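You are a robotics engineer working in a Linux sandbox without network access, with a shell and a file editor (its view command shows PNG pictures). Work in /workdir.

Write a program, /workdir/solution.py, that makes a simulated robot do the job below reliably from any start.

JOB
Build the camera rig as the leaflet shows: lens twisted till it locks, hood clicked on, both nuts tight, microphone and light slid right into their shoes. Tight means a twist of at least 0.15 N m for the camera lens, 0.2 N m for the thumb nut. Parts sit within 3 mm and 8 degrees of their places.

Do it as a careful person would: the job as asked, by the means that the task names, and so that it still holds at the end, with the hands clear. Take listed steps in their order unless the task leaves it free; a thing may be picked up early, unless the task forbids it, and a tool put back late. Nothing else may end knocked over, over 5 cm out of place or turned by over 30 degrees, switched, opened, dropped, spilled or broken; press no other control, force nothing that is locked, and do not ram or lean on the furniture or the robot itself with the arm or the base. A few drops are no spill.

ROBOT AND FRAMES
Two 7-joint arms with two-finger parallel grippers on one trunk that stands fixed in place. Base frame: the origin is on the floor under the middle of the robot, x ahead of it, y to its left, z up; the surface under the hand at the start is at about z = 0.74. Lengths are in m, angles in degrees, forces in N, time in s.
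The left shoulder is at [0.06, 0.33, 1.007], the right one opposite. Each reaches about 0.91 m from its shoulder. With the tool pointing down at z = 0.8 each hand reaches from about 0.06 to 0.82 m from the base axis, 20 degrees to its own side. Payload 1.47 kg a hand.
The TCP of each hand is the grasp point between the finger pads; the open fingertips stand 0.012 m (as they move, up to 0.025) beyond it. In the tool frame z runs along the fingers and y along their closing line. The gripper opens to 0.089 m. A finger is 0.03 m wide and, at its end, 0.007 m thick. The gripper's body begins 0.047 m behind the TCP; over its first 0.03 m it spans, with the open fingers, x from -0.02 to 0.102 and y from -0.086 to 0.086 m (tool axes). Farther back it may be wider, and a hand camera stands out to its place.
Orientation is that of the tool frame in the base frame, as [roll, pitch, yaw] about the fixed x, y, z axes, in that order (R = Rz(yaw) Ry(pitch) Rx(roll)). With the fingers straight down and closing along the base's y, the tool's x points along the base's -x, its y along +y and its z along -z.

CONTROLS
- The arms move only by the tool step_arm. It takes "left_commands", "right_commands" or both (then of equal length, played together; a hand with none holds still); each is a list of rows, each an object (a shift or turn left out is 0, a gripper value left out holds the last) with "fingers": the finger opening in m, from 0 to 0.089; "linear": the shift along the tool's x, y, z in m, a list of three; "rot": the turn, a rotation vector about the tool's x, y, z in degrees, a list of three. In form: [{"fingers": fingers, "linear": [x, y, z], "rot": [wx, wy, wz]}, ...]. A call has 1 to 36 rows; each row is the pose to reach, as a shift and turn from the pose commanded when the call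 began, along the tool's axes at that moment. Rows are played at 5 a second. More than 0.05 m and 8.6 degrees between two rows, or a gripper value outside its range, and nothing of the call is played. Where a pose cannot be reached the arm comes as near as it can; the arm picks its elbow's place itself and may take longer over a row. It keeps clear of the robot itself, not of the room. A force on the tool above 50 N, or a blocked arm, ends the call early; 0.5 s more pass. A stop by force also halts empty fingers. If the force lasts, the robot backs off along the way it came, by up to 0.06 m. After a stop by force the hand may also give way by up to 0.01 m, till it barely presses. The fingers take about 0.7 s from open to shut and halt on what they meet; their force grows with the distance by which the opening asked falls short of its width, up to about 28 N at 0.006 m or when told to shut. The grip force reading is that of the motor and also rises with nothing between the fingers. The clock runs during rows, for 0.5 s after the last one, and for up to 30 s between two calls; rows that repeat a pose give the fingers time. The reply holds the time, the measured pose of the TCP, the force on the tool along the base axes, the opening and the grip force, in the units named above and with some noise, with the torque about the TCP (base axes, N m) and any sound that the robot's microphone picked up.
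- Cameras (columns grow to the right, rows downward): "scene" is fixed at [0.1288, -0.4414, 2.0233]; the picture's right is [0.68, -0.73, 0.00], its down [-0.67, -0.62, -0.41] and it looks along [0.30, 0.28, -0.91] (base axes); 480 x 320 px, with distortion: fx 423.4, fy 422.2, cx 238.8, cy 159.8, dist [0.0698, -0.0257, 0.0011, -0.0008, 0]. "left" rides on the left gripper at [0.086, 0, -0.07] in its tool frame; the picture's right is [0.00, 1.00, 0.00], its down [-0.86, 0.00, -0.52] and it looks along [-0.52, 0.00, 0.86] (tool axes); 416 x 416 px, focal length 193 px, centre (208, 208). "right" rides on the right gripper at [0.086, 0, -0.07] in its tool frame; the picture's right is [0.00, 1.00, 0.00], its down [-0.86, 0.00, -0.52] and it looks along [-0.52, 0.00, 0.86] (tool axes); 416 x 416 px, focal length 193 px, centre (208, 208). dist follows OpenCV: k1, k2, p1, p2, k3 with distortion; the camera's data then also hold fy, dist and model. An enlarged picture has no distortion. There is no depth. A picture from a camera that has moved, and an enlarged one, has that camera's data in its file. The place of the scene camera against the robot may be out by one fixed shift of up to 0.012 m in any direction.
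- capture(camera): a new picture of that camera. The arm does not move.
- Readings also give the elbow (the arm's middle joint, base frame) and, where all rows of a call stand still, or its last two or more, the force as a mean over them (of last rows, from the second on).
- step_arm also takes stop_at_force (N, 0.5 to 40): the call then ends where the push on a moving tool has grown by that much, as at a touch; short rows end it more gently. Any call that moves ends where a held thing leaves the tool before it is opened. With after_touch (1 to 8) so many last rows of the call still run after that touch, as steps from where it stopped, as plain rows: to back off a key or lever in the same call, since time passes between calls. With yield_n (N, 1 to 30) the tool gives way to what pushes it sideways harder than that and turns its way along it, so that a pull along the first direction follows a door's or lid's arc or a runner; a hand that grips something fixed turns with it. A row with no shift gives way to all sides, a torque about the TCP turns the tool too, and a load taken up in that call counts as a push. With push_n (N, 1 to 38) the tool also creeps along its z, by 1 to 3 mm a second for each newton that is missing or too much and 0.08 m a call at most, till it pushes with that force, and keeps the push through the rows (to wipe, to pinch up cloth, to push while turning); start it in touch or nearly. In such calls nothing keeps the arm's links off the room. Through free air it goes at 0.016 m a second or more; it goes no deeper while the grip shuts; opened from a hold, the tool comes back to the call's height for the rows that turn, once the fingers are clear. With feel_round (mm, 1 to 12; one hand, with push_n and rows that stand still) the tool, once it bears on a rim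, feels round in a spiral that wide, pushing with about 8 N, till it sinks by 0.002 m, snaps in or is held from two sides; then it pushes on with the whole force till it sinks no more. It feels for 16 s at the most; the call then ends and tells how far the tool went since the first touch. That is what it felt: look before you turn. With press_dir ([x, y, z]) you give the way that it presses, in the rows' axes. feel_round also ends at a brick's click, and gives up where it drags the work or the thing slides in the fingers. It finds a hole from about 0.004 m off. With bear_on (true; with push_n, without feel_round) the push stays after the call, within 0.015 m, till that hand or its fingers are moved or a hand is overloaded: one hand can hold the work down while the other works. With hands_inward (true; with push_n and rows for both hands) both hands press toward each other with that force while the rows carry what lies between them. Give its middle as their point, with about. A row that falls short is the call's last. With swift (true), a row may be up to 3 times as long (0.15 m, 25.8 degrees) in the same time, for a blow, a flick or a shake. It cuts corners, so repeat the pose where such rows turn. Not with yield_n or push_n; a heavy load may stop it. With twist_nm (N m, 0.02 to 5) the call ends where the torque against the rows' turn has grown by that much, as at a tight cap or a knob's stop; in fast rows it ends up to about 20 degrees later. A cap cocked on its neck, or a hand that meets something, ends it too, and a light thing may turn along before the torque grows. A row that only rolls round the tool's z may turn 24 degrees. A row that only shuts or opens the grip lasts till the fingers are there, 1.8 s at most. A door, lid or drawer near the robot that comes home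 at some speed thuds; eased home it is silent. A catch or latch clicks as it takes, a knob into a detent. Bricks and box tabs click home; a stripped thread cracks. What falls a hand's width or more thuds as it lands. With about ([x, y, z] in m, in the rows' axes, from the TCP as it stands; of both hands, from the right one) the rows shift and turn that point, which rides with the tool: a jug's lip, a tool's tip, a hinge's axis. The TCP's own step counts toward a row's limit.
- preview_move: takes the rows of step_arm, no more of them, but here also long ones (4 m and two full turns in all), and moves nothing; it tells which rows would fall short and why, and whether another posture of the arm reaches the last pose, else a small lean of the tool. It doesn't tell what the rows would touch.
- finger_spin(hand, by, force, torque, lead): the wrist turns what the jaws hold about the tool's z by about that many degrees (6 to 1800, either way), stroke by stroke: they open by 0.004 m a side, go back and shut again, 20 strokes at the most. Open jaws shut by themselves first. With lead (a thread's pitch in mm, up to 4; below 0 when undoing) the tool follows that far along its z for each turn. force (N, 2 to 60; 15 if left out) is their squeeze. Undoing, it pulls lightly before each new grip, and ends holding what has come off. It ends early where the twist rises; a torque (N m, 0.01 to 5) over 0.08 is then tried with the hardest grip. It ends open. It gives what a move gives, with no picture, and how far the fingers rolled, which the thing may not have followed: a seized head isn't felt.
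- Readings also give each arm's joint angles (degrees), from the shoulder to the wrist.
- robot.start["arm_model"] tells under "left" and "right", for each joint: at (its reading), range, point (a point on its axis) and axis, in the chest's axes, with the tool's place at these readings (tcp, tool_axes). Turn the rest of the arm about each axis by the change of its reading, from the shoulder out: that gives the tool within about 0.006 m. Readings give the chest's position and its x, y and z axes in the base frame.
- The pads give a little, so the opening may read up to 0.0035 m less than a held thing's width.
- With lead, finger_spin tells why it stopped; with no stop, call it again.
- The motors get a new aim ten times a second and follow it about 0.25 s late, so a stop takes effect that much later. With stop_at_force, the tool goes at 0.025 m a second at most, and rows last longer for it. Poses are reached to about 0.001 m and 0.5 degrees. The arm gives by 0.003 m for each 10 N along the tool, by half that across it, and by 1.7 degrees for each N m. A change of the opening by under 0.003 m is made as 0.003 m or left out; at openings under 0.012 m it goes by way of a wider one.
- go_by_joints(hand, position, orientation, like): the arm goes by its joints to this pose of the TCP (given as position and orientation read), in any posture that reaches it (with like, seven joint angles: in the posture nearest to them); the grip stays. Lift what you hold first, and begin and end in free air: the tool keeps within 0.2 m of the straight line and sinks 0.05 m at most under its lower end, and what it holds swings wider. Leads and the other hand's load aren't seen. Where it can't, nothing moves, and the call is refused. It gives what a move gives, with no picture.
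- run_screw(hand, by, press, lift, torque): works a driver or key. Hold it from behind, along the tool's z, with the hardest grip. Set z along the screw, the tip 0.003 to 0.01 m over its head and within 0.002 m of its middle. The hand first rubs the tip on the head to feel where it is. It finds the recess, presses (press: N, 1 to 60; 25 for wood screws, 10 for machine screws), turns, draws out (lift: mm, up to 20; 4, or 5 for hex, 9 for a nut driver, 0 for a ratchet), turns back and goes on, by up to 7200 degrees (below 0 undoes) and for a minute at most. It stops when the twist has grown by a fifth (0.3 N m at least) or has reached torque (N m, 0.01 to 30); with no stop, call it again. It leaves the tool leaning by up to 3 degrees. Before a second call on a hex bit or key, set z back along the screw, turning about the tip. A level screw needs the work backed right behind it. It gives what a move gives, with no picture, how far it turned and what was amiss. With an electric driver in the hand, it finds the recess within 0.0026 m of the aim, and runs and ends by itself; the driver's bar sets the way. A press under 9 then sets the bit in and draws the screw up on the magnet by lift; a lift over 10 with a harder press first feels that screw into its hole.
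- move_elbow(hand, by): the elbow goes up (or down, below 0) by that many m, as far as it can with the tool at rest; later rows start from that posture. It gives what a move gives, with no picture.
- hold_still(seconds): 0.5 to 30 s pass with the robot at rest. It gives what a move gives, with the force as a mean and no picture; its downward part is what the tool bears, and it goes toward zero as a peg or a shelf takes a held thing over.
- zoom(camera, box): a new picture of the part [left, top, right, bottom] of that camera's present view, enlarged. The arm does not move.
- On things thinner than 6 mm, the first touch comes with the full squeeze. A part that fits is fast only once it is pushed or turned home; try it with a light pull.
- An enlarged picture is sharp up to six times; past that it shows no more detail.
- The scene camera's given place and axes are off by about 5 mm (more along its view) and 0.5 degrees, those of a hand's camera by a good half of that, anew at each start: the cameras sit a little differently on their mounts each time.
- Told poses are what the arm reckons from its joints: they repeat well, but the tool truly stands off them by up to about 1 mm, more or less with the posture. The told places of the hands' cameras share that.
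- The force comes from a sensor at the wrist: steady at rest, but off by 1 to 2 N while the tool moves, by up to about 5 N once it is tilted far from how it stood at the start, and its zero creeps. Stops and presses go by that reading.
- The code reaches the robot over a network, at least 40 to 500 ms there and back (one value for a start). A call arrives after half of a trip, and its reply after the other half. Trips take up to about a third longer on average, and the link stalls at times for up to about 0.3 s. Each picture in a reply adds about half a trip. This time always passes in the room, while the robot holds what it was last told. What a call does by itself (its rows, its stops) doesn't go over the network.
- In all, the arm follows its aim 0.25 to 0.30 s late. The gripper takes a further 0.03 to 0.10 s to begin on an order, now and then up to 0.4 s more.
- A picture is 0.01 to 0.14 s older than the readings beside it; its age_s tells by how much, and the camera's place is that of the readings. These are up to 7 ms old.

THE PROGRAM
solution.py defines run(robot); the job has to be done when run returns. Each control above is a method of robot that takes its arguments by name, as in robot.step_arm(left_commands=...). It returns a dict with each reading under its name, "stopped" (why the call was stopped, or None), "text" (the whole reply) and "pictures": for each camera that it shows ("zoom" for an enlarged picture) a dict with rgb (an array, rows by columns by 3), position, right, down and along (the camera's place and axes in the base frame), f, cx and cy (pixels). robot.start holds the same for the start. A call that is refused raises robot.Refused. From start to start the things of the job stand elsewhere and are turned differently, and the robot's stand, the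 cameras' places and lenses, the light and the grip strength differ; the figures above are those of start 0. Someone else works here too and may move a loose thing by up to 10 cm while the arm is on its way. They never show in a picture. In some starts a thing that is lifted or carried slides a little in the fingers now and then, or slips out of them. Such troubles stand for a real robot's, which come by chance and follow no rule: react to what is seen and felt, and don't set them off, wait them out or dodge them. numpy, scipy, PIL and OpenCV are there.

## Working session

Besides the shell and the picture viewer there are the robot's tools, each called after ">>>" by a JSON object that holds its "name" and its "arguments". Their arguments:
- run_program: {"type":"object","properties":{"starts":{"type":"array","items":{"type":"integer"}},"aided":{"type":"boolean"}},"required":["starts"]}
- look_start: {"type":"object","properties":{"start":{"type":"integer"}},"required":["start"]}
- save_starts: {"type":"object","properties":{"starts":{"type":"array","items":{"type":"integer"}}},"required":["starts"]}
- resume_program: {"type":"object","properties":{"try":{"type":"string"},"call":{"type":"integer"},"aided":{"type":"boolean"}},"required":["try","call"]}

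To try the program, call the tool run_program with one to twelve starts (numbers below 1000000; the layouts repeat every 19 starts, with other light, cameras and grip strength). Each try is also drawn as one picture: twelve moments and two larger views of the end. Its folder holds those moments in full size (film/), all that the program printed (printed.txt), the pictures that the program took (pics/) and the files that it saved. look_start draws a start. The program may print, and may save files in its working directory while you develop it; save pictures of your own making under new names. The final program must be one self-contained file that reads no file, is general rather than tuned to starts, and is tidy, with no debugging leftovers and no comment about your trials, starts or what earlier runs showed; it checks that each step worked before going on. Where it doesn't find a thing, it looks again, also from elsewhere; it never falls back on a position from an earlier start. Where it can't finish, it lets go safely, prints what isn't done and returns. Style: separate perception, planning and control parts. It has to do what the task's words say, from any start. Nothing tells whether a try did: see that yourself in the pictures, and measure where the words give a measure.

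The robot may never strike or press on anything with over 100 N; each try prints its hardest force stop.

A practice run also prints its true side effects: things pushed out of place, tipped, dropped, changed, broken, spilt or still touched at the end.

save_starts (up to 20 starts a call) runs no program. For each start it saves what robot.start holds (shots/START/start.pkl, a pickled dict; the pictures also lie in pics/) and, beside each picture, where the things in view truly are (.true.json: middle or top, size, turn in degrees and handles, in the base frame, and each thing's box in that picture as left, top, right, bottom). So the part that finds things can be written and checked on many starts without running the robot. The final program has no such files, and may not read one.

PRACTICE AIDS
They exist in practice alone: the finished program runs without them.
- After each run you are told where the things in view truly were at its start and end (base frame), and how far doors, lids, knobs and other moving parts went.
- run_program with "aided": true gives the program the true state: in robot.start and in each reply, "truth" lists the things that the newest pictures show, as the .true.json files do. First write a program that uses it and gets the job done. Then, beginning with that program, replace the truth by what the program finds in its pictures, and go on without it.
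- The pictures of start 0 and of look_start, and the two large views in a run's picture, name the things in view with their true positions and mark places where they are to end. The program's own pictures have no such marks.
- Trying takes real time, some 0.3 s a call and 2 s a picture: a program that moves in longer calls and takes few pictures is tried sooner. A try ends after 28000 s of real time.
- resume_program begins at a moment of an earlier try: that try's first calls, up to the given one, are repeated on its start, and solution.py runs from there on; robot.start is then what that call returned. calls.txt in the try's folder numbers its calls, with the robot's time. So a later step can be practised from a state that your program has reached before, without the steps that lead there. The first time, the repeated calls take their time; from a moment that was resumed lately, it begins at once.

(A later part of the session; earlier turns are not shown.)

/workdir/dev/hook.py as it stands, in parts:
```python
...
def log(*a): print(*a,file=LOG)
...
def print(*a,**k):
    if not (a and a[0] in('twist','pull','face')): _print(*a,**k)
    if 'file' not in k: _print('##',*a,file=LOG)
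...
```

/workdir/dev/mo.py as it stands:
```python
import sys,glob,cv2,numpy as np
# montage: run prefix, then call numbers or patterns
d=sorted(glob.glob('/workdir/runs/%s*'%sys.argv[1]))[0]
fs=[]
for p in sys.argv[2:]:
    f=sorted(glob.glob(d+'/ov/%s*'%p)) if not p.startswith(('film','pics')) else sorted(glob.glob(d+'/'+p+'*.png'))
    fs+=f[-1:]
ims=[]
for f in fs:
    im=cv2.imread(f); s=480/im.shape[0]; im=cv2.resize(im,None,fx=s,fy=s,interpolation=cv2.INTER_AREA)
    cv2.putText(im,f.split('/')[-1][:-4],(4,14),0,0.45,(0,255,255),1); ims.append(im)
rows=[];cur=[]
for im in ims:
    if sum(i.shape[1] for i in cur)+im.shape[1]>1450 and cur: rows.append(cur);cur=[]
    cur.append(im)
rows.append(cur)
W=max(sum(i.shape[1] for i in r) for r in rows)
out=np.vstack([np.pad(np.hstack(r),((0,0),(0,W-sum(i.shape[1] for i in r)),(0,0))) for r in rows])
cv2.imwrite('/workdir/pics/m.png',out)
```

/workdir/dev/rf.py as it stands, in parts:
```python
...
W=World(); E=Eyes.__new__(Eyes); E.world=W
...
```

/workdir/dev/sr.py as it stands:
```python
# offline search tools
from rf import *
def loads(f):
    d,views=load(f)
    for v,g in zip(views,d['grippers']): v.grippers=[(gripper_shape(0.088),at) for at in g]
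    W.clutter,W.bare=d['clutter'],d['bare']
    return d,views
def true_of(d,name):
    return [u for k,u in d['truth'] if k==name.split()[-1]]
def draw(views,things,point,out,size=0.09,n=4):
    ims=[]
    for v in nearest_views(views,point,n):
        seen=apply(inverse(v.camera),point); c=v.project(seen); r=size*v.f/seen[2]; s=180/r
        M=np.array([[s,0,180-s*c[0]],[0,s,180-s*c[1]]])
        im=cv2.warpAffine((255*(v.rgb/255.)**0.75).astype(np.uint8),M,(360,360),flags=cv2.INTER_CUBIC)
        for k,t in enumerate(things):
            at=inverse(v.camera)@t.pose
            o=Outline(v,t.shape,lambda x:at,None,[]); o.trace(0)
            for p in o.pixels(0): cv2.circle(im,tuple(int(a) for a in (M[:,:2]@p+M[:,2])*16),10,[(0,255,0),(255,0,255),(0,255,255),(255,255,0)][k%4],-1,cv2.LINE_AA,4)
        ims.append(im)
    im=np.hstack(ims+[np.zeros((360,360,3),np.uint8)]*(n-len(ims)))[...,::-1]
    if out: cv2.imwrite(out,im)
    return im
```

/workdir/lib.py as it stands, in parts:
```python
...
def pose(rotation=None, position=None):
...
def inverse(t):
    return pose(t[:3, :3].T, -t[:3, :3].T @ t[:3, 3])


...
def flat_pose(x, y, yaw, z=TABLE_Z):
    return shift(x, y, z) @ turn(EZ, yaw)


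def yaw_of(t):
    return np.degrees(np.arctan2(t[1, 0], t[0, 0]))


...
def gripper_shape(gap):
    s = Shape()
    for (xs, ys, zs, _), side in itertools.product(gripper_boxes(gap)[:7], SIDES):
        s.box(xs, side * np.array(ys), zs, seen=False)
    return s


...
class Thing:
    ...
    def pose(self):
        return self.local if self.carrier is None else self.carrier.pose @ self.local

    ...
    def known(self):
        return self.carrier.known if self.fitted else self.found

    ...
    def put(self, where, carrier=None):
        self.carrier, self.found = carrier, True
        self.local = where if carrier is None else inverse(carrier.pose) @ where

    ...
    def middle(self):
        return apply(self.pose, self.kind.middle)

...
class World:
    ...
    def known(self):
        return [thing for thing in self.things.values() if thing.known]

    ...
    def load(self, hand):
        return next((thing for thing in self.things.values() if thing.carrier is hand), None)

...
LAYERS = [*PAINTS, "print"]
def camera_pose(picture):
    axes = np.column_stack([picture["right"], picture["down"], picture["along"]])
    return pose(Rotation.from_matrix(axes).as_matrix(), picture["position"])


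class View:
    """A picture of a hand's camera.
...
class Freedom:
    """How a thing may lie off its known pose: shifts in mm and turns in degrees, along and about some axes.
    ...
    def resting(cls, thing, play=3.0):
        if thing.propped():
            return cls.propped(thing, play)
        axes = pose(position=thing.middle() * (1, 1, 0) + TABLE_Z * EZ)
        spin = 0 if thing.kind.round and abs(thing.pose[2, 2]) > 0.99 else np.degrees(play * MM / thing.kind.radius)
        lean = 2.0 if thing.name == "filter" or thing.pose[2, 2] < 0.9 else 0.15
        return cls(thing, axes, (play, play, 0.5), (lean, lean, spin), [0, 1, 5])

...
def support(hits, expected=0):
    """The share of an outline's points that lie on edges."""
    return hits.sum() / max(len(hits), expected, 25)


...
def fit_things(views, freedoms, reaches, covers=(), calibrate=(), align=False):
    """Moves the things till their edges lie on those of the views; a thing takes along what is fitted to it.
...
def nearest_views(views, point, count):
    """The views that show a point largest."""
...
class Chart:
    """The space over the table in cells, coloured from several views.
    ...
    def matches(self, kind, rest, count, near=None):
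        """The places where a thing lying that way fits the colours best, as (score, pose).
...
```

>>> {"name": "run_program", "arguments": {"starts": [20,22,24,25,26,27,29,30], "aided": true}}

```text
start 20: the program ran to its end; ended at 1043 s after 430 calls; force stops 0; side effects: none; picture: runs/042_start20/film.png
truly, at the start (base frame, m): rig base middle [0.618, -0.11, 0.793], turned -90.0 degrees; video camera middle [0.448, 0.002, 0.765], turned -175.0 degrees; battery pack middle [0.505, -0.094, 0.765], turned -20.0 degrees; top bar middle [0.745, -0.051, 0.762], turned -96.0 degrees; wooden grip middle [0.422, 0.177, 0.777], turned -57.0 degrees; wooden grip middle [0.596, 0.112, 0.777], turned 0.0 degrees; shotgun microphone middle [0.409, 0.097, 0.758], turned -40.0 degrees; video light middle [0.56, -0.291, 0.77], turned 88.0 degrees; amber filter middle [0.628, -0.337, 0.774], turned -105.0 degrees; camera lens middle [0.422, -0.134, 0.764], turned -87.0 degrees; lens hood middle [0.417, -0.376, 0.751], turned 104.0 degrees; thumb nut middle [0.56, 0.064, 0.747], turned 11.0 degrees; thumb nut middle [0.527, 0.133, 0.747], turned -3.0 degrees; large sail middle [0.455, -0.458, 0.784], turned -90.0 degrees
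truly, at the end (base frame, m): rig base middle [0.621, -0.111, 0.793], turned -91.0 degrees; video camera middle [0.6, -0.111, 0.787], turned -91.0 degrees; battery pack middle [0.653, -0.111, 0.778], turned -91.0 degrees; top bar middle [0.603, -0.11, 0.835], turned -91.0 degrees; wooden grip middle [0.605, -0.003, 0.79], turned -60.0 degrees; wooden grip middle [0.601, -0.218, 0.79], turned 59.0 degrees; shotgun microphone middle [0.409, 0.097, 0.758], turned -40.0 degrees; video light middle [0.56, -0.291, 0.77], turned 88.0 degrees; amber filter middle [0.628, -0.337, 0.774], turned -105.0 degrees; camera lens middle [0.556, -0.11, 0.786], turned 89.0 degrees; lens hood middle [0.528, -0.109, 0.786], turned -91.0 degrees; thumb nut middle [0.605, -0.003, 0.843], turned -67.0 degrees; thumb nut middle [0.424, -0.06, 0.752], turned 0.0 degrees; bar rest middle [0.745, -0.051, 0.747], turned -96.0 degrees; rig leaflet middle [0.903, -0.093, 0.873], turned -89.0 degrees; filter block middle [0.627, -0.337, 0.749], turned -105.0 degrees
battery: it slipped
left nut: it slipped
left nut: there is no place to set the left nut down
right nut: there is no place to set the right nut down
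right nut: there is no place to set the right nut down
right nut: there is no place to set the right nut down
right nut: there is no place to set the right nut down
right nut: there is no place to set the right nut down
GAVE UP giving up on the right nut
real 1444 cpu 297

start 22: the program ran to its end; ended at 745 s after 342 calls; force stops 0; side effects: rig hood is still touched; picture: runs/042_start22/film.png
truly, at the start (base frame, m): rig base middle [0.633, -0.103, 0.793], turned -89.0 degrees; video camera middle [0.433, -0.026, 0.765], turned -86.0 degrees; battery pack middle [0.358, -0.105, 0.765], turned 98.0 degrees; top bar middle [0.746, -0.085, 0.762], turned -92.0 degrees; wooden grip middle [0.52, -0.055, 0.777], turned -128.0 degrees; wooden grip middle [0.518, -0.166, 0.777], turned -87.0 degrees; shotgun microphone middle [0.42, 0.099, 0.758], turned -31.0 degrees; video light middle [0.532, -0.321, 0.77], turned -65.0 degrees; amber filter middle [0.667, -0.345, 0.774], turned -114.0 degrees; camera lens middle [0.439, -0.146, 0.764], turned -6.0 degrees; lens hood middle [0.417, -0.27, 0.751], turned 27.0 degrees; thumb nut middle [0.56, 0.088, 0.747], turned -96.0 degrees; thumb nut middle [0.505, 0.146, 0.747], turned 156.0 degrees; large sail middle [0.455, -0.459, 0.784], turned -90.0 degrees
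truly, at the end (base frame, m): rig base middle [0.633, -0.103, 0.793], turned -89.0 degrees; video camera middle [0.613, -0.103, 0.787], turned -89.0 degrees; battery pack middle [0.665, -0.103, 0.778], turned 91.0 degrees; top bar middle [0.746, -0.085, 0.762], turned -92.0 degrees; wooden grip middle [0.441, -0.022, 0.777], turned -127.0 degrees; wooden grip middle [0.509, 0.024, 0.777], turned -86.0 degrees; shotgun microphone middle [0.42, 0.099, 0.758], turned -31.0 degrees; video light middle [0.532, -0.321, 0.77], turned -65.0 degrees; amber filter middle [0.667, -0.345, 0.774], turned -114.0 degrees; camera lens middle [0.568, -0.104, 0.786], turned -89.0 degrees; lens hood middle [0.511, -0.105, 0.99], turned 91.0 degrees; thumb nut middle [0.56, 0.088, 0.747], turned -96.0 degrees; thumb nut middle [0.505, 0.146, 0.747], turned 156.0 degrees; long mast middle [0.62, -0.465, 0.813], turned -90.0 degrees; filter block middle [0.666, -0.344, 0.749], turned -114.0 degrees; bar rest middle [0.746, -0.085, 0.747], turned -92.0 degrees
hood: it slipped
hood: the camera can't be held still
hood: the camera can't be held still
hood: the camera can't be held still
hood: the camera can't be held still
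GAVE UP giving up on the hood
real 972 cpu 123

start 24: the program ran to its end; ended at 685 s after 360 calls; force stops 0; side effects: rig hood is still touched; picture: runs/042_start24/film.png
truly, at the start (base frame, m): rig base middle [0.714, -0.074, 0.793], turned -87.0 degrees; video camera middle [0.522, -0.031, 0.765], turned -98.0 degrees; battery pack middle [0.834, -0.331, 0.765], turned -103.0 degrees; top bar middle [0.835, -0.111, 0.762], turned -93.0 degrees; wooden grip middle [0.612, -0.132, 0.777], turned 6.0 degrees; wooden grip middle [0.619, -0.016, 0.777], turned 92.0 degrees; shotgun microphone middle [0.503, 0.097, 0.758], turned -43.0 degrees; video light middle [0.591, -0.329, 0.77], turned 14.0 degrees; amber filter middle [0.704, -0.303, 0.774], turned -111.0 degrees; camera lens middle [0.546, -0.141, 0.764], turned -92.0 degrees; lens hood middle [0.522, -0.255, 0.751], turned 164.0 degrees; thumb nut middle [0.585, 0.077, 0.747], turned 48.0 degrees; thumb nut middle [0.58, 0.186, 0.747], turned 171.0 degrees; large sail middle [0.555, -0.458, 0.784], turned -90.0 degrees; large sail middle [0.555, -0.513, 0.784], turned -90.0 degrees; filter block middle [0.703, -0.303, 0.749], turned -111.0 degrees
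truly, at the end (base frame, m): rig base middle [0.713, -0.073, 0.793], turned -87.0 degrees; video camera middle [0.692, -0.075, 0.787], turned -88.0 degrees; battery pack middle [0.745, -0.072, 0.778], turned -87.0 degrees; top bar middle [0.835, -0.111, 0.762], turned -93.0 degrees; wooden grip middle [0.456, -0.18, 0.777], turned 6.0 degrees; wooden grip middle [0.467, -0.003, 0.777], turned 85.0 degrees; shotgun microphone middle [0.503, 0.097, 0.758], turned -43.0 degrees; video light middle [0.591, -0.329, 0.77], turned 14.0 degrees; amber filter middle [0.704, -0.303, 0.774], turned -111.0 degrees; camera lens middle [0.648, -0.077, 0.786], turned 92.0 degrees; lens hood middle [0.561, -0.053, 0.986], turned 93.0 degrees; thumb nut middle [0.585, 0.077, 0.747], turned 48.0 degrees; thumb nut middle [0.58, 0.186, 0.747], turned 171.0 degrees; filter block middle [0.703, -0.303, 0.749], turned -111.0 degrees; long mast middle [0.72, -0.465, 0.813], turned -90.0 degrees; short mast middle [0.72, -0.515, 0.803], turned -90.0 degrees
lens: it slipped
hood: it slipped
hood: the camera can't be held still
hood: the hood slipped out of the fingers
hood: the camera can't be held still
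hood: the camera can't be held still
GAVE UP giving up on the hood
real 920 cpu 143

start 25: the program ran to its end; ended at 731 s after 355 calls; force stops 0; side effects: rig hood is still touched; picture: runs/042_start25/film.png
truly, at the start (base frame, m): rig base middle [0.681, -0.04, 0.793], turned -92.0 degrees; video camera middle [0.512, 0.036, 0.765], turned 153.0 degrees; battery pack middle [0.412, -0.228, 0.765], turned -108.0 degrees; top bar middle [0.795, -0.034, 0.762], turned -95.0 degrees; wooden grip middle [0.584, -0.059, 0.777], turned 115.0 degrees; wooden grip middle [0.778, 0.135, 0.777], turned -164.0 degrees; shotgun microphone middle [0.432, 0.177, 0.758], turned -78.0 degrees; video light middle [0.585, -0.301, 0.77], turned -65.0 degrees; amber filter middle [0.696, -0.315, 0.774], turned -102.0 degrees; camera lens middle [0.49, -0.084, 0.764], turned -87.0 degrees; lens hood middle [0.562, -0.17, 0.751], turned -38.0 degrees; thumb nut middle [0.679, 0.182, 0.747], turned -78.0 degrees; thumb nut middle [0.544, 0.15, 0.747], turned 52.0 degrees; large sail middle [0.505, -0.408, 0.784], turned -90.0 degrees; large sail middle [0.505, -0.463, 0.784], turned -90.0 degrees; long mast middle [0.67, -0.415, 0.813], turned -90.0 degrees
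truly, at the end (base frame, m): rig base middle [0.681, -0.04, 0.793], turned -92.0 degrees; video camera middle [0.66, -0.04, 0.787], turned -92.0 degrees; battery pack middle [0.714, -0.042, 0.778], turned -92.0 degrees; top bar middle [0.795, -0.034, 0.762], turned -95.0 degrees; wooden grip middle [0.458, 0.056, 0.777], turned 118.0 degrees; wooden grip middle [0.778, 0.135, 0.777], turned -164.0 degrees; shotgun microphone middle [0.432, 0.177, 0.758], turned -78.0 degrees; video light middle [0.585, -0.301, 0.77], turned -65.0 degrees; amber filter middle [0.696, -0.315, 0.774], turned -102.0 degrees; camera lens middle [0.616, -0.038, 0.786], turned 88.0 degrees; lens hood middle [0.561, -0.036, 0.987], turned 88.0 degrees; thumb nut middle [0.679, 0.182, 0.747], turned -78.0 degrees; thumb nut middle [0.544, 0.15, 0.747], turned 52.0 degrees; large sail middle [0.505, -0.408, 0.784], turned -90.0 degrees; bar rest middle [0.795, -0.034, 0.747], turned -95.0 degrees; large sail middle [0.505, -0.463, 0.784], turned -90.0 degrees
lens: it slipped
hood: it slipped
hood: the camera can't be held still
hood: the camera can't be held still
hood: the camera can't be held still
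hood: the camera can't be held still
GAVE UP giving up on the hood
real 905 cpu 125

start 26: the program ran to its end; ended at 738 s after 368 calls; force stops 0; side effects: rig hood is still touched; picture: runs/042_start26/film.png
truly, at the start (base frame, m): rig base middle [0.638, -0.124, 0.793], turned -90.0 degrees; video camera middle [0.404, -0.023, 0.765], turned -117.0 degrees; battery pack middle [0.523, -0.116, 0.765], turned 146.0 degrees; top bar middle [0.745, -0.01, 0.762], turned -92.0 degrees; wooden grip middle [0.4, 0.144, 0.777], turned -146.0 degrees; wooden grip middle [0.574, 0.108, 0.777], turned 152.0 degrees; shotgun microphone middle [0.397, 0.086, 0.758], turned 97.0 degrees; video light middle [0.479, -0.316, 0.77], turned -80.0 degrees; amber filter middle [0.559, -0.316, 0.774], turned -58.0 degrees; camera lens middle [0.437, -0.139, 0.764], turned 157.0 degrees; lens hood middle [0.39, -0.346, 0.751], turned 59.0 degrees; thumb nut middle [0.518, 0.05, 0.747], turned 87.0 degrees; thumb nut middle [0.499, 0.152, 0.747], turned -71.0 degrees; filter block middle [0.558, -0.317, 0.749], turned -58.0 degrees; large sail middle [0.455, -0.458, 0.784], turned -90.0 degrees; large sail middle [0.455, -0.513, 0.784], turned -90.0 degrees
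truly, at the end (base frame, m): rig base middle [0.638, -0.124, 0.793], turned -90.0 degrees; video camera middle [0.618, -0.125, 0.787], turned -90.0 degrees; battery pack middle [0.671, -0.124, 0.778], turned 90.0 degrees; top bar middle [0.745, -0.01, 0.762], turned -92.0 degrees; wooden grip middle [0.4, 0.144, 0.777], turned -146.0 degrees; wooden grip middle [0.574, 0.108, 0.777], turned 152.0 degrees; shotgun microphone middle [0.424, -0.017, 0.758], turned -90.0 degrees; video light middle [0.377, -0.232, 0.77], turned -90.0 degrees; amber filter middle [0.559, -0.316, 0.774], turned -58.0 degrees; camera lens middle [0.574, -0.125, 0.786], turned 90.0 degrees; lens hood middle [0.519, -0.127, 0.987], turned 90.0 degrees; thumb nut middle [0.518, 0.05, 0.747], turned 87.0 degrees; thumb nut middle [0.499, 0.152, 0.747], turned -71.0 degrees; filter block middle [0.558, -0.317, 0.749], turned -58.0 degrees; large sail middle [0.455, -0.458, 0.784], turned -90.0 degrees; bar rest middle [0.745, -0.01, 0.747], turned -92.0 degrees
lost ['bar']
camera: it slipped
lens: it slipped
hood: there is no free way for the left arm
hood: there is no free way for the left arm
hood: it slipped
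hood: the camera can't be held still
hood: the camera can't be held still
GAVE UP giving up on the hood
real 1106 cpu 244

start 27: the program ran to its end; ended at 1374 s after 559 calls; force stops 0; side effects: none; picture: runs/042_start27/film.png
truly, at the start (base frame, m): rig base middle [0.621, -0.105, 0.793], turned -95.0 degrees; video camera middle [0.438, -0.024, 0.765], turned -4.0 degrees; battery pack middle [0.44, -0.34, 0.765], turned -45.0 degrees; top bar middle [0.739, -0.078, 0.762], turned -91.0 degrees; wooden grip middle [0.663, 0.106, 0.777], turned -86.0 degrees; wooden grip middle [0.562, 0.17, 0.777], turned -131.0 degrees; shotgun microphone middle [0.404, 0.062, 0.758], turned 85.0 degrees; video light middle [0.515, -0.375, 0.77], turned 97.0 degrees; amber filter middle [0.676, -0.369, 0.774], turned -121.0 degrees; camera lens middle [0.494, -0.135, 0.764], turned -159.0 degrees; lens hood middle [0.408, -0.216, 0.751], turned -83.0 degrees; thumb nut middle [0.496, 0.057, 0.747], turned -144.0 degrees; thumb nut middle [0.469, 0.137, 0.747], turned -91.0 degrees; large sail middle [0.455, -0.458, 0.784], turned -90.0 degrees; large sail middle [0.455, -0.513, 0.784], turned -90.0 degrees; long mast middle [0.62, -0.465, 0.813], turned -90.0 degrees
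truly, at the end (base frame, m): rig base middle [0.625, -0.1, 0.793], turned -96.0 degrees; video camera middle [0.604, -0.098, 0.787], turned -95.0 degrees; battery pack middle [0.657, -0.104, 0.778], turned -96.0 degrees; top bar middle [0.607, -0.098, 0.835], turned -95.0 degrees; wooden grip middle [0.597, -0.206, 0.79], turned -177.0 degrees; wooden grip middle [0.618, 0.009, 0.79], turned -107.0 degrees; shotgun microphone middle [0.619, -0.051, 0.854], turned -96.0 degrees; video light middle [0.589, -0.145, 0.866], turned -95.0 degrees; amber filter middle [0.676, -0.369, 0.774], turned -121.0 degrees; camera lens middle [0.56, -0.094, 0.786], turned -95.0 degrees; lens hood middle [0.532, -0.091, 0.786], turned -95.0 degrees; thumb nut middle [0.597, -0.206, 0.843], turned -169.0 degrees; thumb nut middle [0.618, 0.009, 0.843], turned -122.0 degrees; large sail middle [0.455, -0.458, 0.784], turned -90.0 degrees; large sail middle [0.455, -0.513, 0.784], turned -90.0 degrees; sail stand middle [0.455, -0.515, 0.775], turned -90.0 degrees
hood: the hood is not where it was
microphone: it slipped
light: it slipped
light: there is no place to set the light down
light: there is no place to set the light down
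light: there is no place to set the light down
light: there is no place to set the light down
GAVE UP giving up on the light
real 1966 cpu 341

start 29: the program ran to its end; ended at 544 s after 288 calls; force stops 0; side effects: rig hood is still touched; picture: runs/042_start29/film.png
truly, at the start (base frame, m): rig base middle [0.618, -0.06, 0.793], turned -90.0 degrees; video camera middle [0.407, 0.026, 0.765], turned -69.0 degrees; battery pack middle [0.709, -0.299, 0.765], turned -64.0 degrees; top bar middle [0.745, -0.036, 0.762], turned -82.0 degrees; wooden grip middle [0.599, 0.132, 0.777], turned 130.0 degrees; wooden grip middle [0.725, 0.174, 0.777], turned 81.0 degrees; shotgun microphone middle [0.43, 0.186, 0.758], turned 5.0 degrees; video light middle [0.526, -0.237, 0.77], turned -84.0 degrees; amber filter middle [0.631, -0.31, 0.774], turned -76.0 degrees; camera lens middle [0.47, -0.142, 0.764], turned -113.0 degrees; lens hood middle [0.396, -0.236, 0.751], turned 74.0 degrees; thumb nut middle [0.497, 0.037, 0.747], turned -13.0 degrees; thumb nut middle [0.498, 0.112, 0.747], turned -119.0 degrees; large sail middle [0.455, -0.408, 0.784], turned -90.0 degrees; large sail middle [0.455, -0.463, 0.784], turned -90.0 degrees; filter block middle [0.63, -0.311, 0.749], turned -76.0 degrees
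truly, at the end (base frame, m): rig base middle [0.618, -0.06, 0.793], turned -90.0 degrees; video camera middle [0.597, -0.06, 0.787], turned -90.0 degrees; battery pack middle [0.65, -0.06, 0.778], turned -90.0 degrees; top bar middle [0.745, -0.036, 0.762], turned -82.0 degrees; wooden grip middle [0.599, 0.132, 0.777], turned 130.0 degrees; wooden grip middle [0.725, 0.174, 0.777], turned 81.0 degrees; shotgun microphone middle [0.43, 0.186, 0.758], turned 5.0 degrees; video light middle [0.526, -0.237, 0.77], turned -84.0 degrees; amber filter middle [0.631, -0.31, 0.774], turned -76.0 degrees; camera lens middle [0.553, -0.06, 0.786], turned 90.0 degrees; lens hood middle [0.496, -0.059, 0.989], turned 90.0 degrees; thumb nut middle [0.497, 0.037, 0.747], turned -13.0 degrees; thumb nut middle [0.498, 0.112, 0.747], turned -119.0 degrees; bar rest middle [0.745, -0.036, 0.747], turned -82.0 degrees; filter block middle [0.63, -0.311, 0.749], turned -76.0 degrees; large sail middle [0.455, -0.408, 0.784], turned -90.0 degrees
hood: it slipped
hood: the camera can't be held still
hood: the camera can't be held still
hood: the camera can't be held still
hood: the camera can't be held still
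GAVE UP giving up on the hood
real 704 cpu 108

start 30: the program ran to its end; ended at 894 s after 412 calls; force stops 0; side effects: none; picture: runs/042_start30/film.png
truly, at the start (base frame, m): rig base middle [0.678, -0.219, 0.793], turned -91.0 degrees; video camera middle [0.477, -0.108, 0.765], turned -77.0 degrees; battery pack middle [0.778, -0.425, 0.765], turned -21.0 degrees; top bar middle [0.785, -0.213, 0.762], turned -95.0 degrees; wooden grip middle [0.572, -0.131, 0.777], turned -20.0 degrees; wooden grip middle [0.55, -0.23, 0.777], turned 12.0 degrees; shotgun microphone middle [0.455, 0.014, 0.758], turned 138.0 degrees; video light middle [0.48, -0.419, 0.77], turned -148.0 degrees; amber filter middle [0.688, -0.458, 0.774], turned -126.0 degrees; camera lens middle [0.449, -0.231, 0.764], turned 115.0 degrees; lens hood middle [0.492, -0.334, 0.751], turned 168.0 degrees; thumb nut middle [0.69, 0.017, 0.747], turned -115.0 degrees; thumb nut middle [0.627, 0.012, 0.747], turned 86.0 degrees; large sail middle [0.505, -0.558, 0.784], turned -90.0 degrees
truly, at the end (base frame, m): rig base middle [0.681, -0.22, 0.793], turned -91.0 degrees; video camera middle [0.66, -0.22, 0.787], turned -91.0 degrees; battery pack middle [0.713, -0.221, 0.778], turned -91.0 degrees; top bar middle [0.799, -0.219, 0.755], turned -71.0 degrees; wooden grip middle [0.662, -0.328, 0.79], turned -51.0 degrees; wooden grip middle [0.666, -0.112, 0.79], turned 11.0 degrees; shotgun microphone middle [0.455, 0.014, 0.758], turned 138.0 degrees; video light middle [0.48, -0.419, 0.77], turned -148.0 degrees; amber filter middle [0.688, -0.458, 0.774], turned -126.0 degrees; camera lens middle [0.616, -0.219, 0.786], turned 89.0 degrees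; lens hood middle [0.588, -0.218, 0.786], turned 89.0 degrees; thumb nut middle [0.69, 0.017, 0.747], turned -115.0 degrees; thumb nut middle [0.627, 0.012, 0.747], turned 86.0 degrees; large sail middle [0.505, -0.558, 0.784], turned -90.0 degrees; filter block middle [0.688, -0.458, 0.749], turned -126.0 degrees; long mast middle [0.67, -0.565, 0.813], turned -90.0 degrees
battery: it slipped
lens: the lens is not where it was
bar: it slipped
bar: there is no place to set the bar down
bar: there is no place to set the bar down
bar: there is no place to set the bar down
bar: there is no place to set the bar down
GAVE UP giving up on the bar
real 1129 cpu 199
```

```bash
cd /workdir && for r in 22 29 26; do echo == $r; grep -n "DROP\|##\|plan \|find \|truly\|review" runs/042_start$r/log.txt | sed 's/array//g; s/  */ /g; s/np.float64//g' | cut -c1-210 | awk '/DROP hood|no free way/{p=1} p' | head -16; done; grep "find" runs/042_start26/log.txt | head -14 | cut -c1-120
```

```text
== 22
298:DROP hood [ 531.45 -104.82 784.69] in base [ 1.42 -102.73 45.45]
302:## hood: it slipped
321: review battery 274 0.97[-0.5 0.3 0.4]; camera 2334 0.61[-0. 0.2 2.7]; left grip 593 0.96; right grip 554 0.90; right nut 325 0.90
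322: truly hood [([0.534, -0.101, 0.768], -89.0, 90), ([0.534, -0.101, 0.768], -89.0, 90)]
323: find hood 0.72 (([ 522.86, -100.28, 766.49]), 91, (-0.0))
324: plan hood [('left', 'tilt 0', 'tcp', ([12.17, 0. , 14. ]), 'gap 76'), ('left', 'tilt 0', 'tcp', ([12.17, 0. , 14. ]), 'gap 67')] False
339: plan hood [('left', 'tilt 4', 'tcp', ([33.27, -0.74, 7.08]), 'gap 65')] False
344: preview every row is in reach
363:## hood: the camera can't be held still
370: preview every row is in reach
377: plan hood [('left', 'tilt 0', 'tcp', ([12.17, 0. , 14. ]), 'gap 76'), ('left', 'tilt 0', 'tcp', ([12.17, 0. , 14. ]), 'gap 67')] False
392: preview every row is in reach
411:## hood: the camera can't be held still
414: plan hood [('left', 'tilt 0', 'tcp', ([11.46, -0.97, 14.37]), 'gap 65')] False
419: preview every row is in reach
436:## hood: the camera can't be held still
== 29
237:DROP hood [496.52 -58.12 786.26] in base [ -0.34 -121.08 45.88]
239:## hood: it slipped
258: review battery 185 0.98[-0.5 0.2 0.7]; camera 2507 0.75[0.2 0.1 1.9]; left nut 371 0.91; right nut 369 0.91
259: truly hood [([0.496, -0.061, 0.769], 90.0, 90), ([0.496, -0.061, 0.769], 90.0, 90)]
260: find hood 0.76 (([485.81, -60.51, 769.09]), 90, (0.0))
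261: plan hood [('left', 'tilt 0', 'tcp', ([12.17, 0. , 14. ]), 'gap 76'), ('left', 'tilt 0', 'tcp', ([12.17, 0. , 14. ]), 'gap 67')] False
276: preview every row is in reach
294:## hood: the camera can't be held still
300: preview every row is in reach
307: plan hood [('right', 'tilt 0', 'tcp', ([12.17, 0. , 14. ]), 'gap 76'), ('right', 'tilt 0', 'tcp', ([12.17, 0. , 14. ]), 'gap 67')] False
323: preview every row is in reach
342:## hood: the camera can't be held still
345: plan hood [('right', 'tilt 0', 'tcp', ([12.99, -0.1 , 14.86]), 'gap 65')] False
350: preview every row is in reach
367:## hood: the camera can't be held still
369: plan hood [('right', 'tilt 0', 'tcp', ([12.18, 0.12, 14.81]), 'gap 65')] False
== 26
370:## hood: there is no free way for the left arm
372: plan hood [('left', 'tilt 75', 'tcp', ([ 3.37, -0.88, 26. ]), 'gap 67')] False
376: preview left hand would fall short: row 2, 3, 4, 5, 6 (row 2: the arm would meet the other arm; short by 0.122 m and 80.0 degrees; another posture of the arm 
378: preview left hand would fall short: row 2, 3, 4, 5, 6 (row 2: the arm would meet the other arm; short by 0.13 m and 128.0 degrees; another posture of the arm 
381:## hood: there is no free way for the left arm
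386: preview every row is in reach
393: plan hood [('left', 'tilt 45', 'tcp', ([10.73, 0. , 24.73]), 'gap 76'), ('left', 'tilt 45', 'tcp', ([10.73, 0. , 24.73]), 'gap 67')] False
408: preview left hand would fall short: row 3, 4, 5, 6 (row 3: joint 7 at its end (1 is at the shoulder); short by 0.039 m and 21.0 degrees; another posture of th
410: preview left hand would fall short: row 3, 4, 5, 6 (row 3: joint 7 at its end (1 is at the shoulder); short by 0.008 m and 17.0 degrees; another posture of th
427:DROP hood [ 534.33 -125.91 786.65] in base [ 0.45 -103.16 45.76]
431:## hood: it slipped
449: review battery 274 0.96[-0.4 0.8 0.2]; camera 2348 0.66[-0.1 0.5 2.4]; right nut 352 0.91; microphone 631 0.90; light 637 0.72
450: truly hood [([0.534, -0.129, 0.769], 90.0, 90), ([0.534, -0.129, 0.769], 90.0, 90)]
451: truly bar [([0.745, -0.01, 0.762], -92.0, 0), ([0.745, -0.01, 0.762], -92.0, 0)]
452: find bar 0.01 (([ 548.73, -102.49, 739.93]), 53, (1.0))
453: find hood 0.75 (([ 545.37, -130.1 , 770.28]), -90, (0.0))
       find base 0.48 (array([ 636.58, -126.5 ,  739.9 ]), -90, np.float64(1.0))
       find bar 0.30 (array([742.49, -20.  , 753.97]), -91, np.float64(1.0))
       find camera 0.54 (array([403.79, -23.94, 740.96]), -117, np.float64(1.0))
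       find light 0.75 (array([ 479.27, -316.37,  740.14]), -80, np.float64(1.0))
       find microphone 0.63 (array([397.28,  84.97, 740.03]), 97, np.float64(1.0))
       find battery 0.89 (array([ 522.62, -117.68,  740.84]), 145, np.float64(1.0))
       find filter 0.47 (array([ 559.74, -317.51,  744.25]), 121, np.float64(1.0))
       find left grip 0.81 (array([573.93, 105.64, 740.28]), 0, np.float64(1.0))
       find right grip 0.75 (array([399.67, 142.61, 740.59]), 0, np.float64(1.0))
       find lens 0.52 (array([ 437.57, -139.44,  740.62]), 0, np.float64(1.0))
       find hood 0.48 (array([ 390.35, -346.58,  740.92]), 0, np.float64(1.0))
       find left nut 0.74 (array([517.57,  48.1 , 740.14]), 0, np.float64(1.0))
       find right nut 0.73 (array([499.51, 150.76, 739.95]), 0, np.float64(1.0))
121 t219 find>scan>set_fingers    l [442.1 -15.  999.7] F[ 0.23 -0.32 -0.47] g87.5  
```

```bash
cd /workdir && for r in 20 27 30 24 25; do echo == $r; grep -n "DROP\|##\|find \|truly\|review" runs/042_start$r/log.txt | sed 's/array//g; s/  */ /g; s/np.float64//g' | cut -c1-250 | awk '/DROP/{p=1} p' | head -14; done; ls runs/042_start26/pics | head -30 | tr '\n' ' '
```

```text
== 20
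1:FIRST DROP 7
28: find base 0.65 (([ 617.54, -108.07, 739.6 ]), -90, (1.0))
50: find bar 0.78 (([744.64, -50.33, 753.8 ]), -96, (1.0))
51: find camera 0.65 (([448.36, 3.68, 740.07]), -175, (1.0))
52: find light 0.63 (([ 559.94, -291.43, 739.77]), 87, (1.0))
53: find microphone 0.78 (([409.61, 98.47, 739.77]), -40, (1.0))
54: find battery 0.89 (([505.11, -93.8 , 739.8 ]), 160, (1.0))
55: find filter 0.56 (([ 626.54, -337.49, 743.95]), 75, (1.0))
56: find left grip 0.91 (([596.31, 111.89, 739.9 ]), 0, (1.0))
57: find right grip 0.75 (([422.53, 178.06, 740.04]), 0, (1.0))
58: find lens 0.57 (([ 422.67, -133.63, 739.37]), 0, (1.0))
59: find hood 0.58 (([ 416.76, -376.47, 739.41]), 0, (1.0))
60: find left nut 0.88 (([560.93, 64.58, 739.75]), 0, (1.0))
61: find right nut 0.88 (([527.28, 133.68, 739.85]), 0, (1.0))
== 27
1:FIRST DROP 9
28: find base 0.59 (([ 621.11, -105.65, 741.05]), -95, (1.0))
50: find bar 0.75 (([737.54, -78.16, 753.78]), -91, (1.0))
51: find camera 0.58 (([436.98, -25.63, 739.98]), -3, (1.0))
52: find light 0.71 (([ 514.1 , -375.23, 739.48]), 96, (1.0))
53: find microphone 0.73 (([403.94, 61.78, 739.53]), 85, (1.0))
54: find battery 0.80 (([ 439.7 , -340.6 , 739.94]), 135, (1.0))
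55: find filter 0.46 (([ 674.57, -369.48, 744.08]), 58, (1.0))
56: find left grip 0.89 (([662.26, 105.26, 739.81]), 0, (1.0))
57: find right grip 0.88 (([561.34, 169.49, 739.84]), 0, (1.0))
58: find lens 0.51 (([ 493.66, -135.18, 739.22]), 0, (1.0))
59: find hood 0.50 (([ 406.42, -216.31, 740.56]), 0, (1.0))
60: find left nut 0.92 (([467.75, 137.15, 739.71]), 0, (1.0))
61: find right nut 0.88 (([494.9 , 56.13, 739.7 ]), 0, (1.0))
== 30
1:FIRST DROP 6
28: find base 0.61 (([ 675.32, -223.02, 740.79]), -91, (1.0))
50: find bar 0.76 (([ 784.58, -213.45, 754.3 ]), -95, (1.0))
51: find camera 0.54 (([ 475.81, -108.83, 740.29]), -78, (1.0))
52: find light 0.73 (([ 480.33, -419.57, 740.23]), -148, (1.0))
53: find microphone 0.71 (([455.21, 14.03, 739.72]), 138, (1.0))
54: find battery 0.90 (([ 778.36, -425.33, 739.81]), 159, (1.0))
55: find filter 0.59 (([ 687.89, -458.18, 744.15]), 54, (1.0))
56: find left grip 0.91 (([ 571.8 , -130.99, 740.08]), 0, (1.0))
57: find right grip 0.89 (([ 550.22, -230.78, 740.09]), 0, (1.0))
58: find lens 0.52 (([ 449.08, -232.09, 739.51]), 0, (1.0))
59: find hood 0.69 (([ 491.98, -335.03, 740.3 ]), 0, (1.0))
60: find left nut 0.85 (([689.45, 16.07, 739.69]), 0, (1.0))
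61: find right nut 0.82 (([625.93, 11.27, 739.62]), 0, (1.0))
== 24
1:FIRST DROP 2
28: find base 0.68 (([716.3 , -72.48, 741.97]), -87, (1.0))
50: find bar 0.70 (([ 835.23, -110.52, 755.12]), -93, (1.0))
51: find camera 0.62 (([521.53, -30.01, 740.92]), -98, (1.0))
52: find light 0.79 (([ 592.03, -328.83, 740.24]), 14, (1.0))
53: find microphone 0.78 (([503.57, 97.41, 739.95]), -43, (1.0))
54: find battery 0.64 (([ 835.64, -330.49, 740.18]), 77, (1.0))
55: find filter 0.58 (([ 704.2 , -302.93, 744.1 ]), 70, (1.0))
56: find left grip 0.93 (([ 613.14, -130.74, 740.63]), 0, (1.0))
57: find right grip 0.92 (([619.43, -15.57, 740.32]), 0, (1.0))
58: find lens 0.58 (([ 546.74, -139.58, 740.16]), 0, (1.0))
59: find hood 0.75 (([ 522.61, -253.38, 739.79]), 0, (1.0))
60: find left nut 0.90 (([585.47, 77.22, 740.28]), 0, (1.0))
61: find right nut 0.63 (([580.65, 186.64, 740.3 ]), 0, (1.0))
== 25
1:FIRST DROP 2
28: find base 0.59 (([678.77, -40.46, 740.18]), -92, (1.0))
50: find bar 0.74 (([795.82, -32.35, 753.22]), -95, (1.0))
51: find camera 0.70 (([514.19, 37.83, 739.74]), 153, (1.0))
52: find light 0.67 (([ 584.61, -300.71, 739.29]), -65, (1.0))
53: find microphone 0.80 (([431.89, 177.76, 739.91]), -78, (1.0))
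54: find battery 0.84 (([ 412.86, -226.53, 739.82]), 73, (1.0))
55: find filter 0.55 (([ 695.39, -314.57, 743.92]), 77, (1.0))
56: find left grip 0.91 (([584.84, -58.02, 739.65]), 0, (1.0))
57: find right grip 0.91 (([778.56, 136.11, 739.5 ]), 0, (1.0))
58: find lens 0.53 (([491.42, -83.29, 738.96]), 0, (1.0))
59: find hood 0.60 (([ 562.54, -169.61, 739.88]), 0, (1.0))
60: find left nut 0.92 (([544.5 , 151.74, 739.65]), 0, (1.0))
61: find right nut 0.91 (([680.51, 183.39, 739.81]), 0, (1.0))
000_left.json 000_left.png 000_right.json 000_right.png 000_scene.json 000_scene.png 004_left.json 004_left.png 006_left.json 006_left.png 008_left.json 008_left.png 010_left.json 010_left.png 013_left.json 013_left.png 015_left.json 015_left.png 019_right.json 019_right.png 021_right.json 021_right.png 023_right.json 023_right.png 026_right.json 026_right.png 028_right.json 028_right.png 030_right.json 030_right.png 
```

```bash
cd /workdir && cat > dev/dl.sh <<'E'
#!/bin/bash
for r in "$@"; do echo == $r; grep "DROP\|##\|find \|truly" runs/$r/log.txt | sed 's/array//g; s/  */ /g; s/np.float64//g' | awk '/^DROP|^##/{p=1} p' | grep -v "it slipped\|real" | cut -c1-${W:-130} | uniq | head -${N:-12}; done
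E
chmod +x dev/dl.sh; dev/dl.sh 042_start20 042_start27 042_start30 042_start24 042_start25 042_start26 | grep -v "can't be held"; python3 dev/mo.py 042_start26 6 8 10 13
```

```text
== 042_start20
 truly battery [([0.511, -0.088, 0.765], -23.0, 0), ([0.511, -0.088, 0.765], -23.0, 0)]
 find battery 0.92 (([511.15, -87.82, 739.94]), 157, (1.0))
DROP left nut [604.21 -2.1 857.19] in base [-108.73 -18.57 117.52]
 truly left nut [([0.56, 0.064, 0.747], 11.0, 0), ([0.59, 0.008, 0.848], 29.0, 90)]
 find left nut 0.00 None
 find left nut 0.77 (([593.64, 1.79, 847.98]), -152, (0.0))
## left nut: there is no place to set the left nut down
## right nut: there is no place to set the right nut down
## GAVE UP giving up on the right nut
== 042_start27
## hood: the hood is not where it was
 truly hood [([0.434, -0.136, 0.751], -82.0, 0), ([0.434, -0.136, 0.751], -82.0, 0)]
 find hood 0.85 (([ 433.52, -136.23, 738.96]), 0, (1.0))
DROP microphone [594.91 -49.22 912.41] in base [-47.91 -34.17 172.29]
 truly microphone [([0.599, -0.039, 0.854], -96.0, 0), ([0.599, -0.039, 0.854], -96.0, 0)]
 find microphone 0.12 (([579.49, -34.61, 739.73]), 175, (1.0))
 find microphone 0.44 (([597.58, -38.87, 835.75]), -96, (1.0))
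DROP light [ 589.4 -145.67 871.29] in base [ 48.29 -30.17 131. ]
 truly light [([0.589, -0.145, 0.866], -95.0, 0), ([0.589, -0.145, 0.866], -95.0, 0)]
 find light 0.21 (([ 597.21, -168.88, 740.12]), 178, (1.0))
 find light 0.15 (([ 579.05, -150.83, 762.06]), 83, (-0.2))
 truly light [([0.589, -0.145, 0.866], -95.0, 0), ([0.589, -0.145, 0.866], -95.0, 0)]
== 042_start30
 truly battery [([0.676, -0.214, 0.77], 77.0, 100), ([0.676, -0.214, 0.77], 77.0, 100)]
 find battery 0.07 (([ 715.85, -189.89, 740.15]), 13, (1.0))
 find battery 0.72 (([ 699.99, -219.98, 773.39]), -103, (-0.1))
## lens: the lens is not where it was
 truly lens [([0.445, -0.198, 0.764], 114.0, 0), ([0.445, -0.198, 0.764], 114.0, 0)]
 find lens 0.61 (([ 444.94, -198.3 , 740.11]), 0, (1.0))
 find lens 0.51 (([ 445.17, -198.36, 740.76]), 0, (1.0))
DROP bar [ 738.21 -216.36 856.17] in base [ -4.77 56.97 115.51]
 truly bar [([0.799, -0.219, 0.755], -71.0, 180), ([0.799, -0.219, 0.755], -71.0, 180)]
 find bar 0.57 (([ 798.09, -219.88, 760.34]), 109, (-1.0))
 find bar 0.77 (([ 798.45, -219.2 , 763.86]), 109, (-1.0))
## bar: there is no place to set the bar down
== 042_start24
DROP lens [623.41 -78.57 787.56] in base [ 0.18 -91.87 46.56]
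 truly lens [([0.623, -0.083, 0.767], -85.0, 90), ([0.623, -0.083, 0.767], -85.0, 90)]
 find lens 0.50 (([648.57, -80.02, 767.76]), -85, (-0.0))
 find lens 0.47 (([648.63, -80.04, 767.87]), -85, (-0.0))
DROP hood [608.07 -75.34 784.89] in base [ -1.3 -103.71 45.44]
 truly hood [([0.609, -0.078, 0.769], 93.0, 90), ([0.609, -0.078, 0.769], 93.0, 90)]
 find hood 0.79 (([619.07, -75.98, 769.89]), -87, (0.0))
## hood: the hood slipped out of the fingers
 truly hood [([0.597, -0.078, 0.769], 89.0, 90), ([0.597, -0.078, 0.769], 89.0, 90)]
 find hood 0.38 (([609.96, -86.87, 769.28]), -96, (-0.0))
 find hood 0.17 (([ 427.7 , -149.31, 881.39]), 90, (-0.1))
== 042_start25
DROP lens [589.85 -34.56 784.82] in base [ -0.2 -92.38 45.75]
 truly lens [([0.6, -0.035, 0.767], -92.0, 90), ([0.6, -0.035, 0.767], -92.0, 90)]
 find lens 0.51 (([623.88, -35.09, 765.81]), -92, (0.0))
 find lens 0.46 (([623.92, -35.13, 765.56]), -92, (0.0))
DROP hood [559.94 -34.6 784.27] in base [ -0.55 -120.79 46.09]
 truly hood [([0.558, -0.015, 0.769], -93.0, 90), ([0.558, -0.015, 0.769], -93.0, 90)]
 find hood 0.79 (([548.12, -13.6 , 767.51]), 87, (-0.0))
## GAVE UP giving up on the hood
== 042_start26
## lost ['bar']
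DROP camera [ 619.94 -125.02 802.05] in base [ 0.47 -19.36 59.87]
 truly camera [([0.618, -0.124, 0.787], -90.0, 90), ([0.618, -0.124, 0.787], -90.0, 90)]
 truly bar [([0.745, -0.01, 0.762], -92.0, 0), ([0.745, -0.01, 0.762], -92.0, 0)]
 find bar 0.21 (([744.97, -14.14, 756.68]), 88, (-1.0))
 find camera 0.17 (([ 728. , -100.8 , 790.22]), 89, (-1.0))
 find camera 0.42 (([ 642.59, -127.6 , 787.57]), -90, (0.0))
DROP lens [ 546.48 -124.7 787.81] in base [ 0.1 -92.35 45.94]
 truly lens [([0.548, -0.12, 0.767], 90.0, 90), ([0.548, -0.12, 0.767], 90.0, 90)]
 truly bar [([0.745, -0.01, 0.762], -92.0, 0), ([0.745, -0.01, 0.762], -92.0, 0)]
 find bar 0.04 (([712.72, -71.35, 753.52]), -90, (1.0))
 find lens 0.50 (([ 571.81, -120.86, 767.82]), -90, (-0.0))
```

View /workdir/pics/m.png

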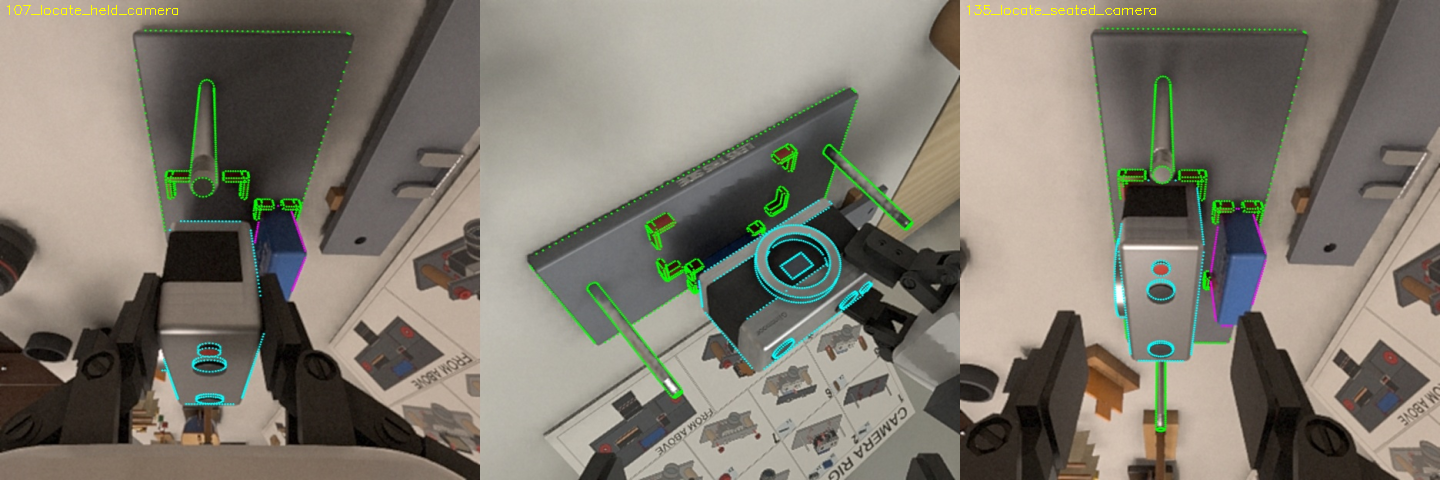

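```bash
cd /workdir && cat > dev/sv.py <<'E'
# survey views of a run, offline
from sr import *
import json
def survey_views(run):
    D=glob.glob('/workdir/runs/%s'%run)[0]; st=pickle.load(open(sorted(glob.glob(D+'/state*.pkl'))[0],'rb'))
    for h,v in zip(W.hands,st['hands']): h.aim,h.mount,h.flaw=v
    H={h.name:h for h in W.hands}; views=[]
    for n,(c,l,fo,w) in st['things'].items(): t=W.things[n]; t.carrier=None; t.local,t.found=l,fo
    for f in sorted(glob.glob(D+'/pics/0*.json'))[3:15]:
        j=json.load(open(f)); hn=f[:-5].split('_')[-1]
        pic=dict(j); pic['rgb']=cv2.imread(f[:-4]+'png')[...,::-1].copy()
        at=camera_pose(pic)@inverse(H[hn].mount); views.append(View(pic,H[hn],[(gripper_shape(0.088),at)]))
    return views
E
cat runs/042_start26/pics/004_left.json | head -c 600; echo; cd dev; python3 - <<'E'
from sv import *
views=survey_views('042_start26'); t=W.things['bar']
t.put(flat_pose(0.745,-0.01,-92,0.754)); t.found=False
ims=[draw(views,[t],t.middle(),None,0.16,4)]
vs=nearest_views(views,t.middle(),4); keep=[v.rgb for v in vs]
for v in vs: p=v.paints; v.rgb=np.uint8(255*np.dstack([p[0],p[LAYERS.index('slate')],p[LAYERS.index('metal')]]))
ims.append(draw(views,[],t.middle(),None,0.16,4)); cv2.imwrite('/workdir/pics/m.png',np.vstack(ims))
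for v,k in zip(vs,keep): v.rgb=k
c=Chart(views); print([(round(float(s),2),w[:3,3]*1000,round(yaw_of(w))) for s,w in c.matches(t.kind,t.kind.rests[0],6)])
print(support(fit_things(vs,[Freedom.resting(t,5)],(7,5,3,2,2),W.known())[t]),t.pose[:3,3])
E
```

```text
{"position": [0.4202, 0.1681, 1.1002], "right": [-0.005, -1.0, -0.0008], "down": [-0.9872, 0.0047, 0.1593], "along": [-0.1593, 0.0016, -0.9872], "f": 193.0, "cx": 208.0, "cy": 208.0, "age_s": 0.045}
[(0.73, array([747.5,  -2.5, 754. ]), 87), (0.71, array([ 630., -135.,  754.]), -68), (0.7, array([737.5, -22.5, 754. ]), -91), (0.7, array([ 642.5, -165. ,  754. ]), -68), (0.69, array([ 645. , -162.5,  754. ]), 105), (0.68, array([ 610., -140.,  754.]), -87)]
0.7877264484641766 [ 0.7 -0.   0.8]
```

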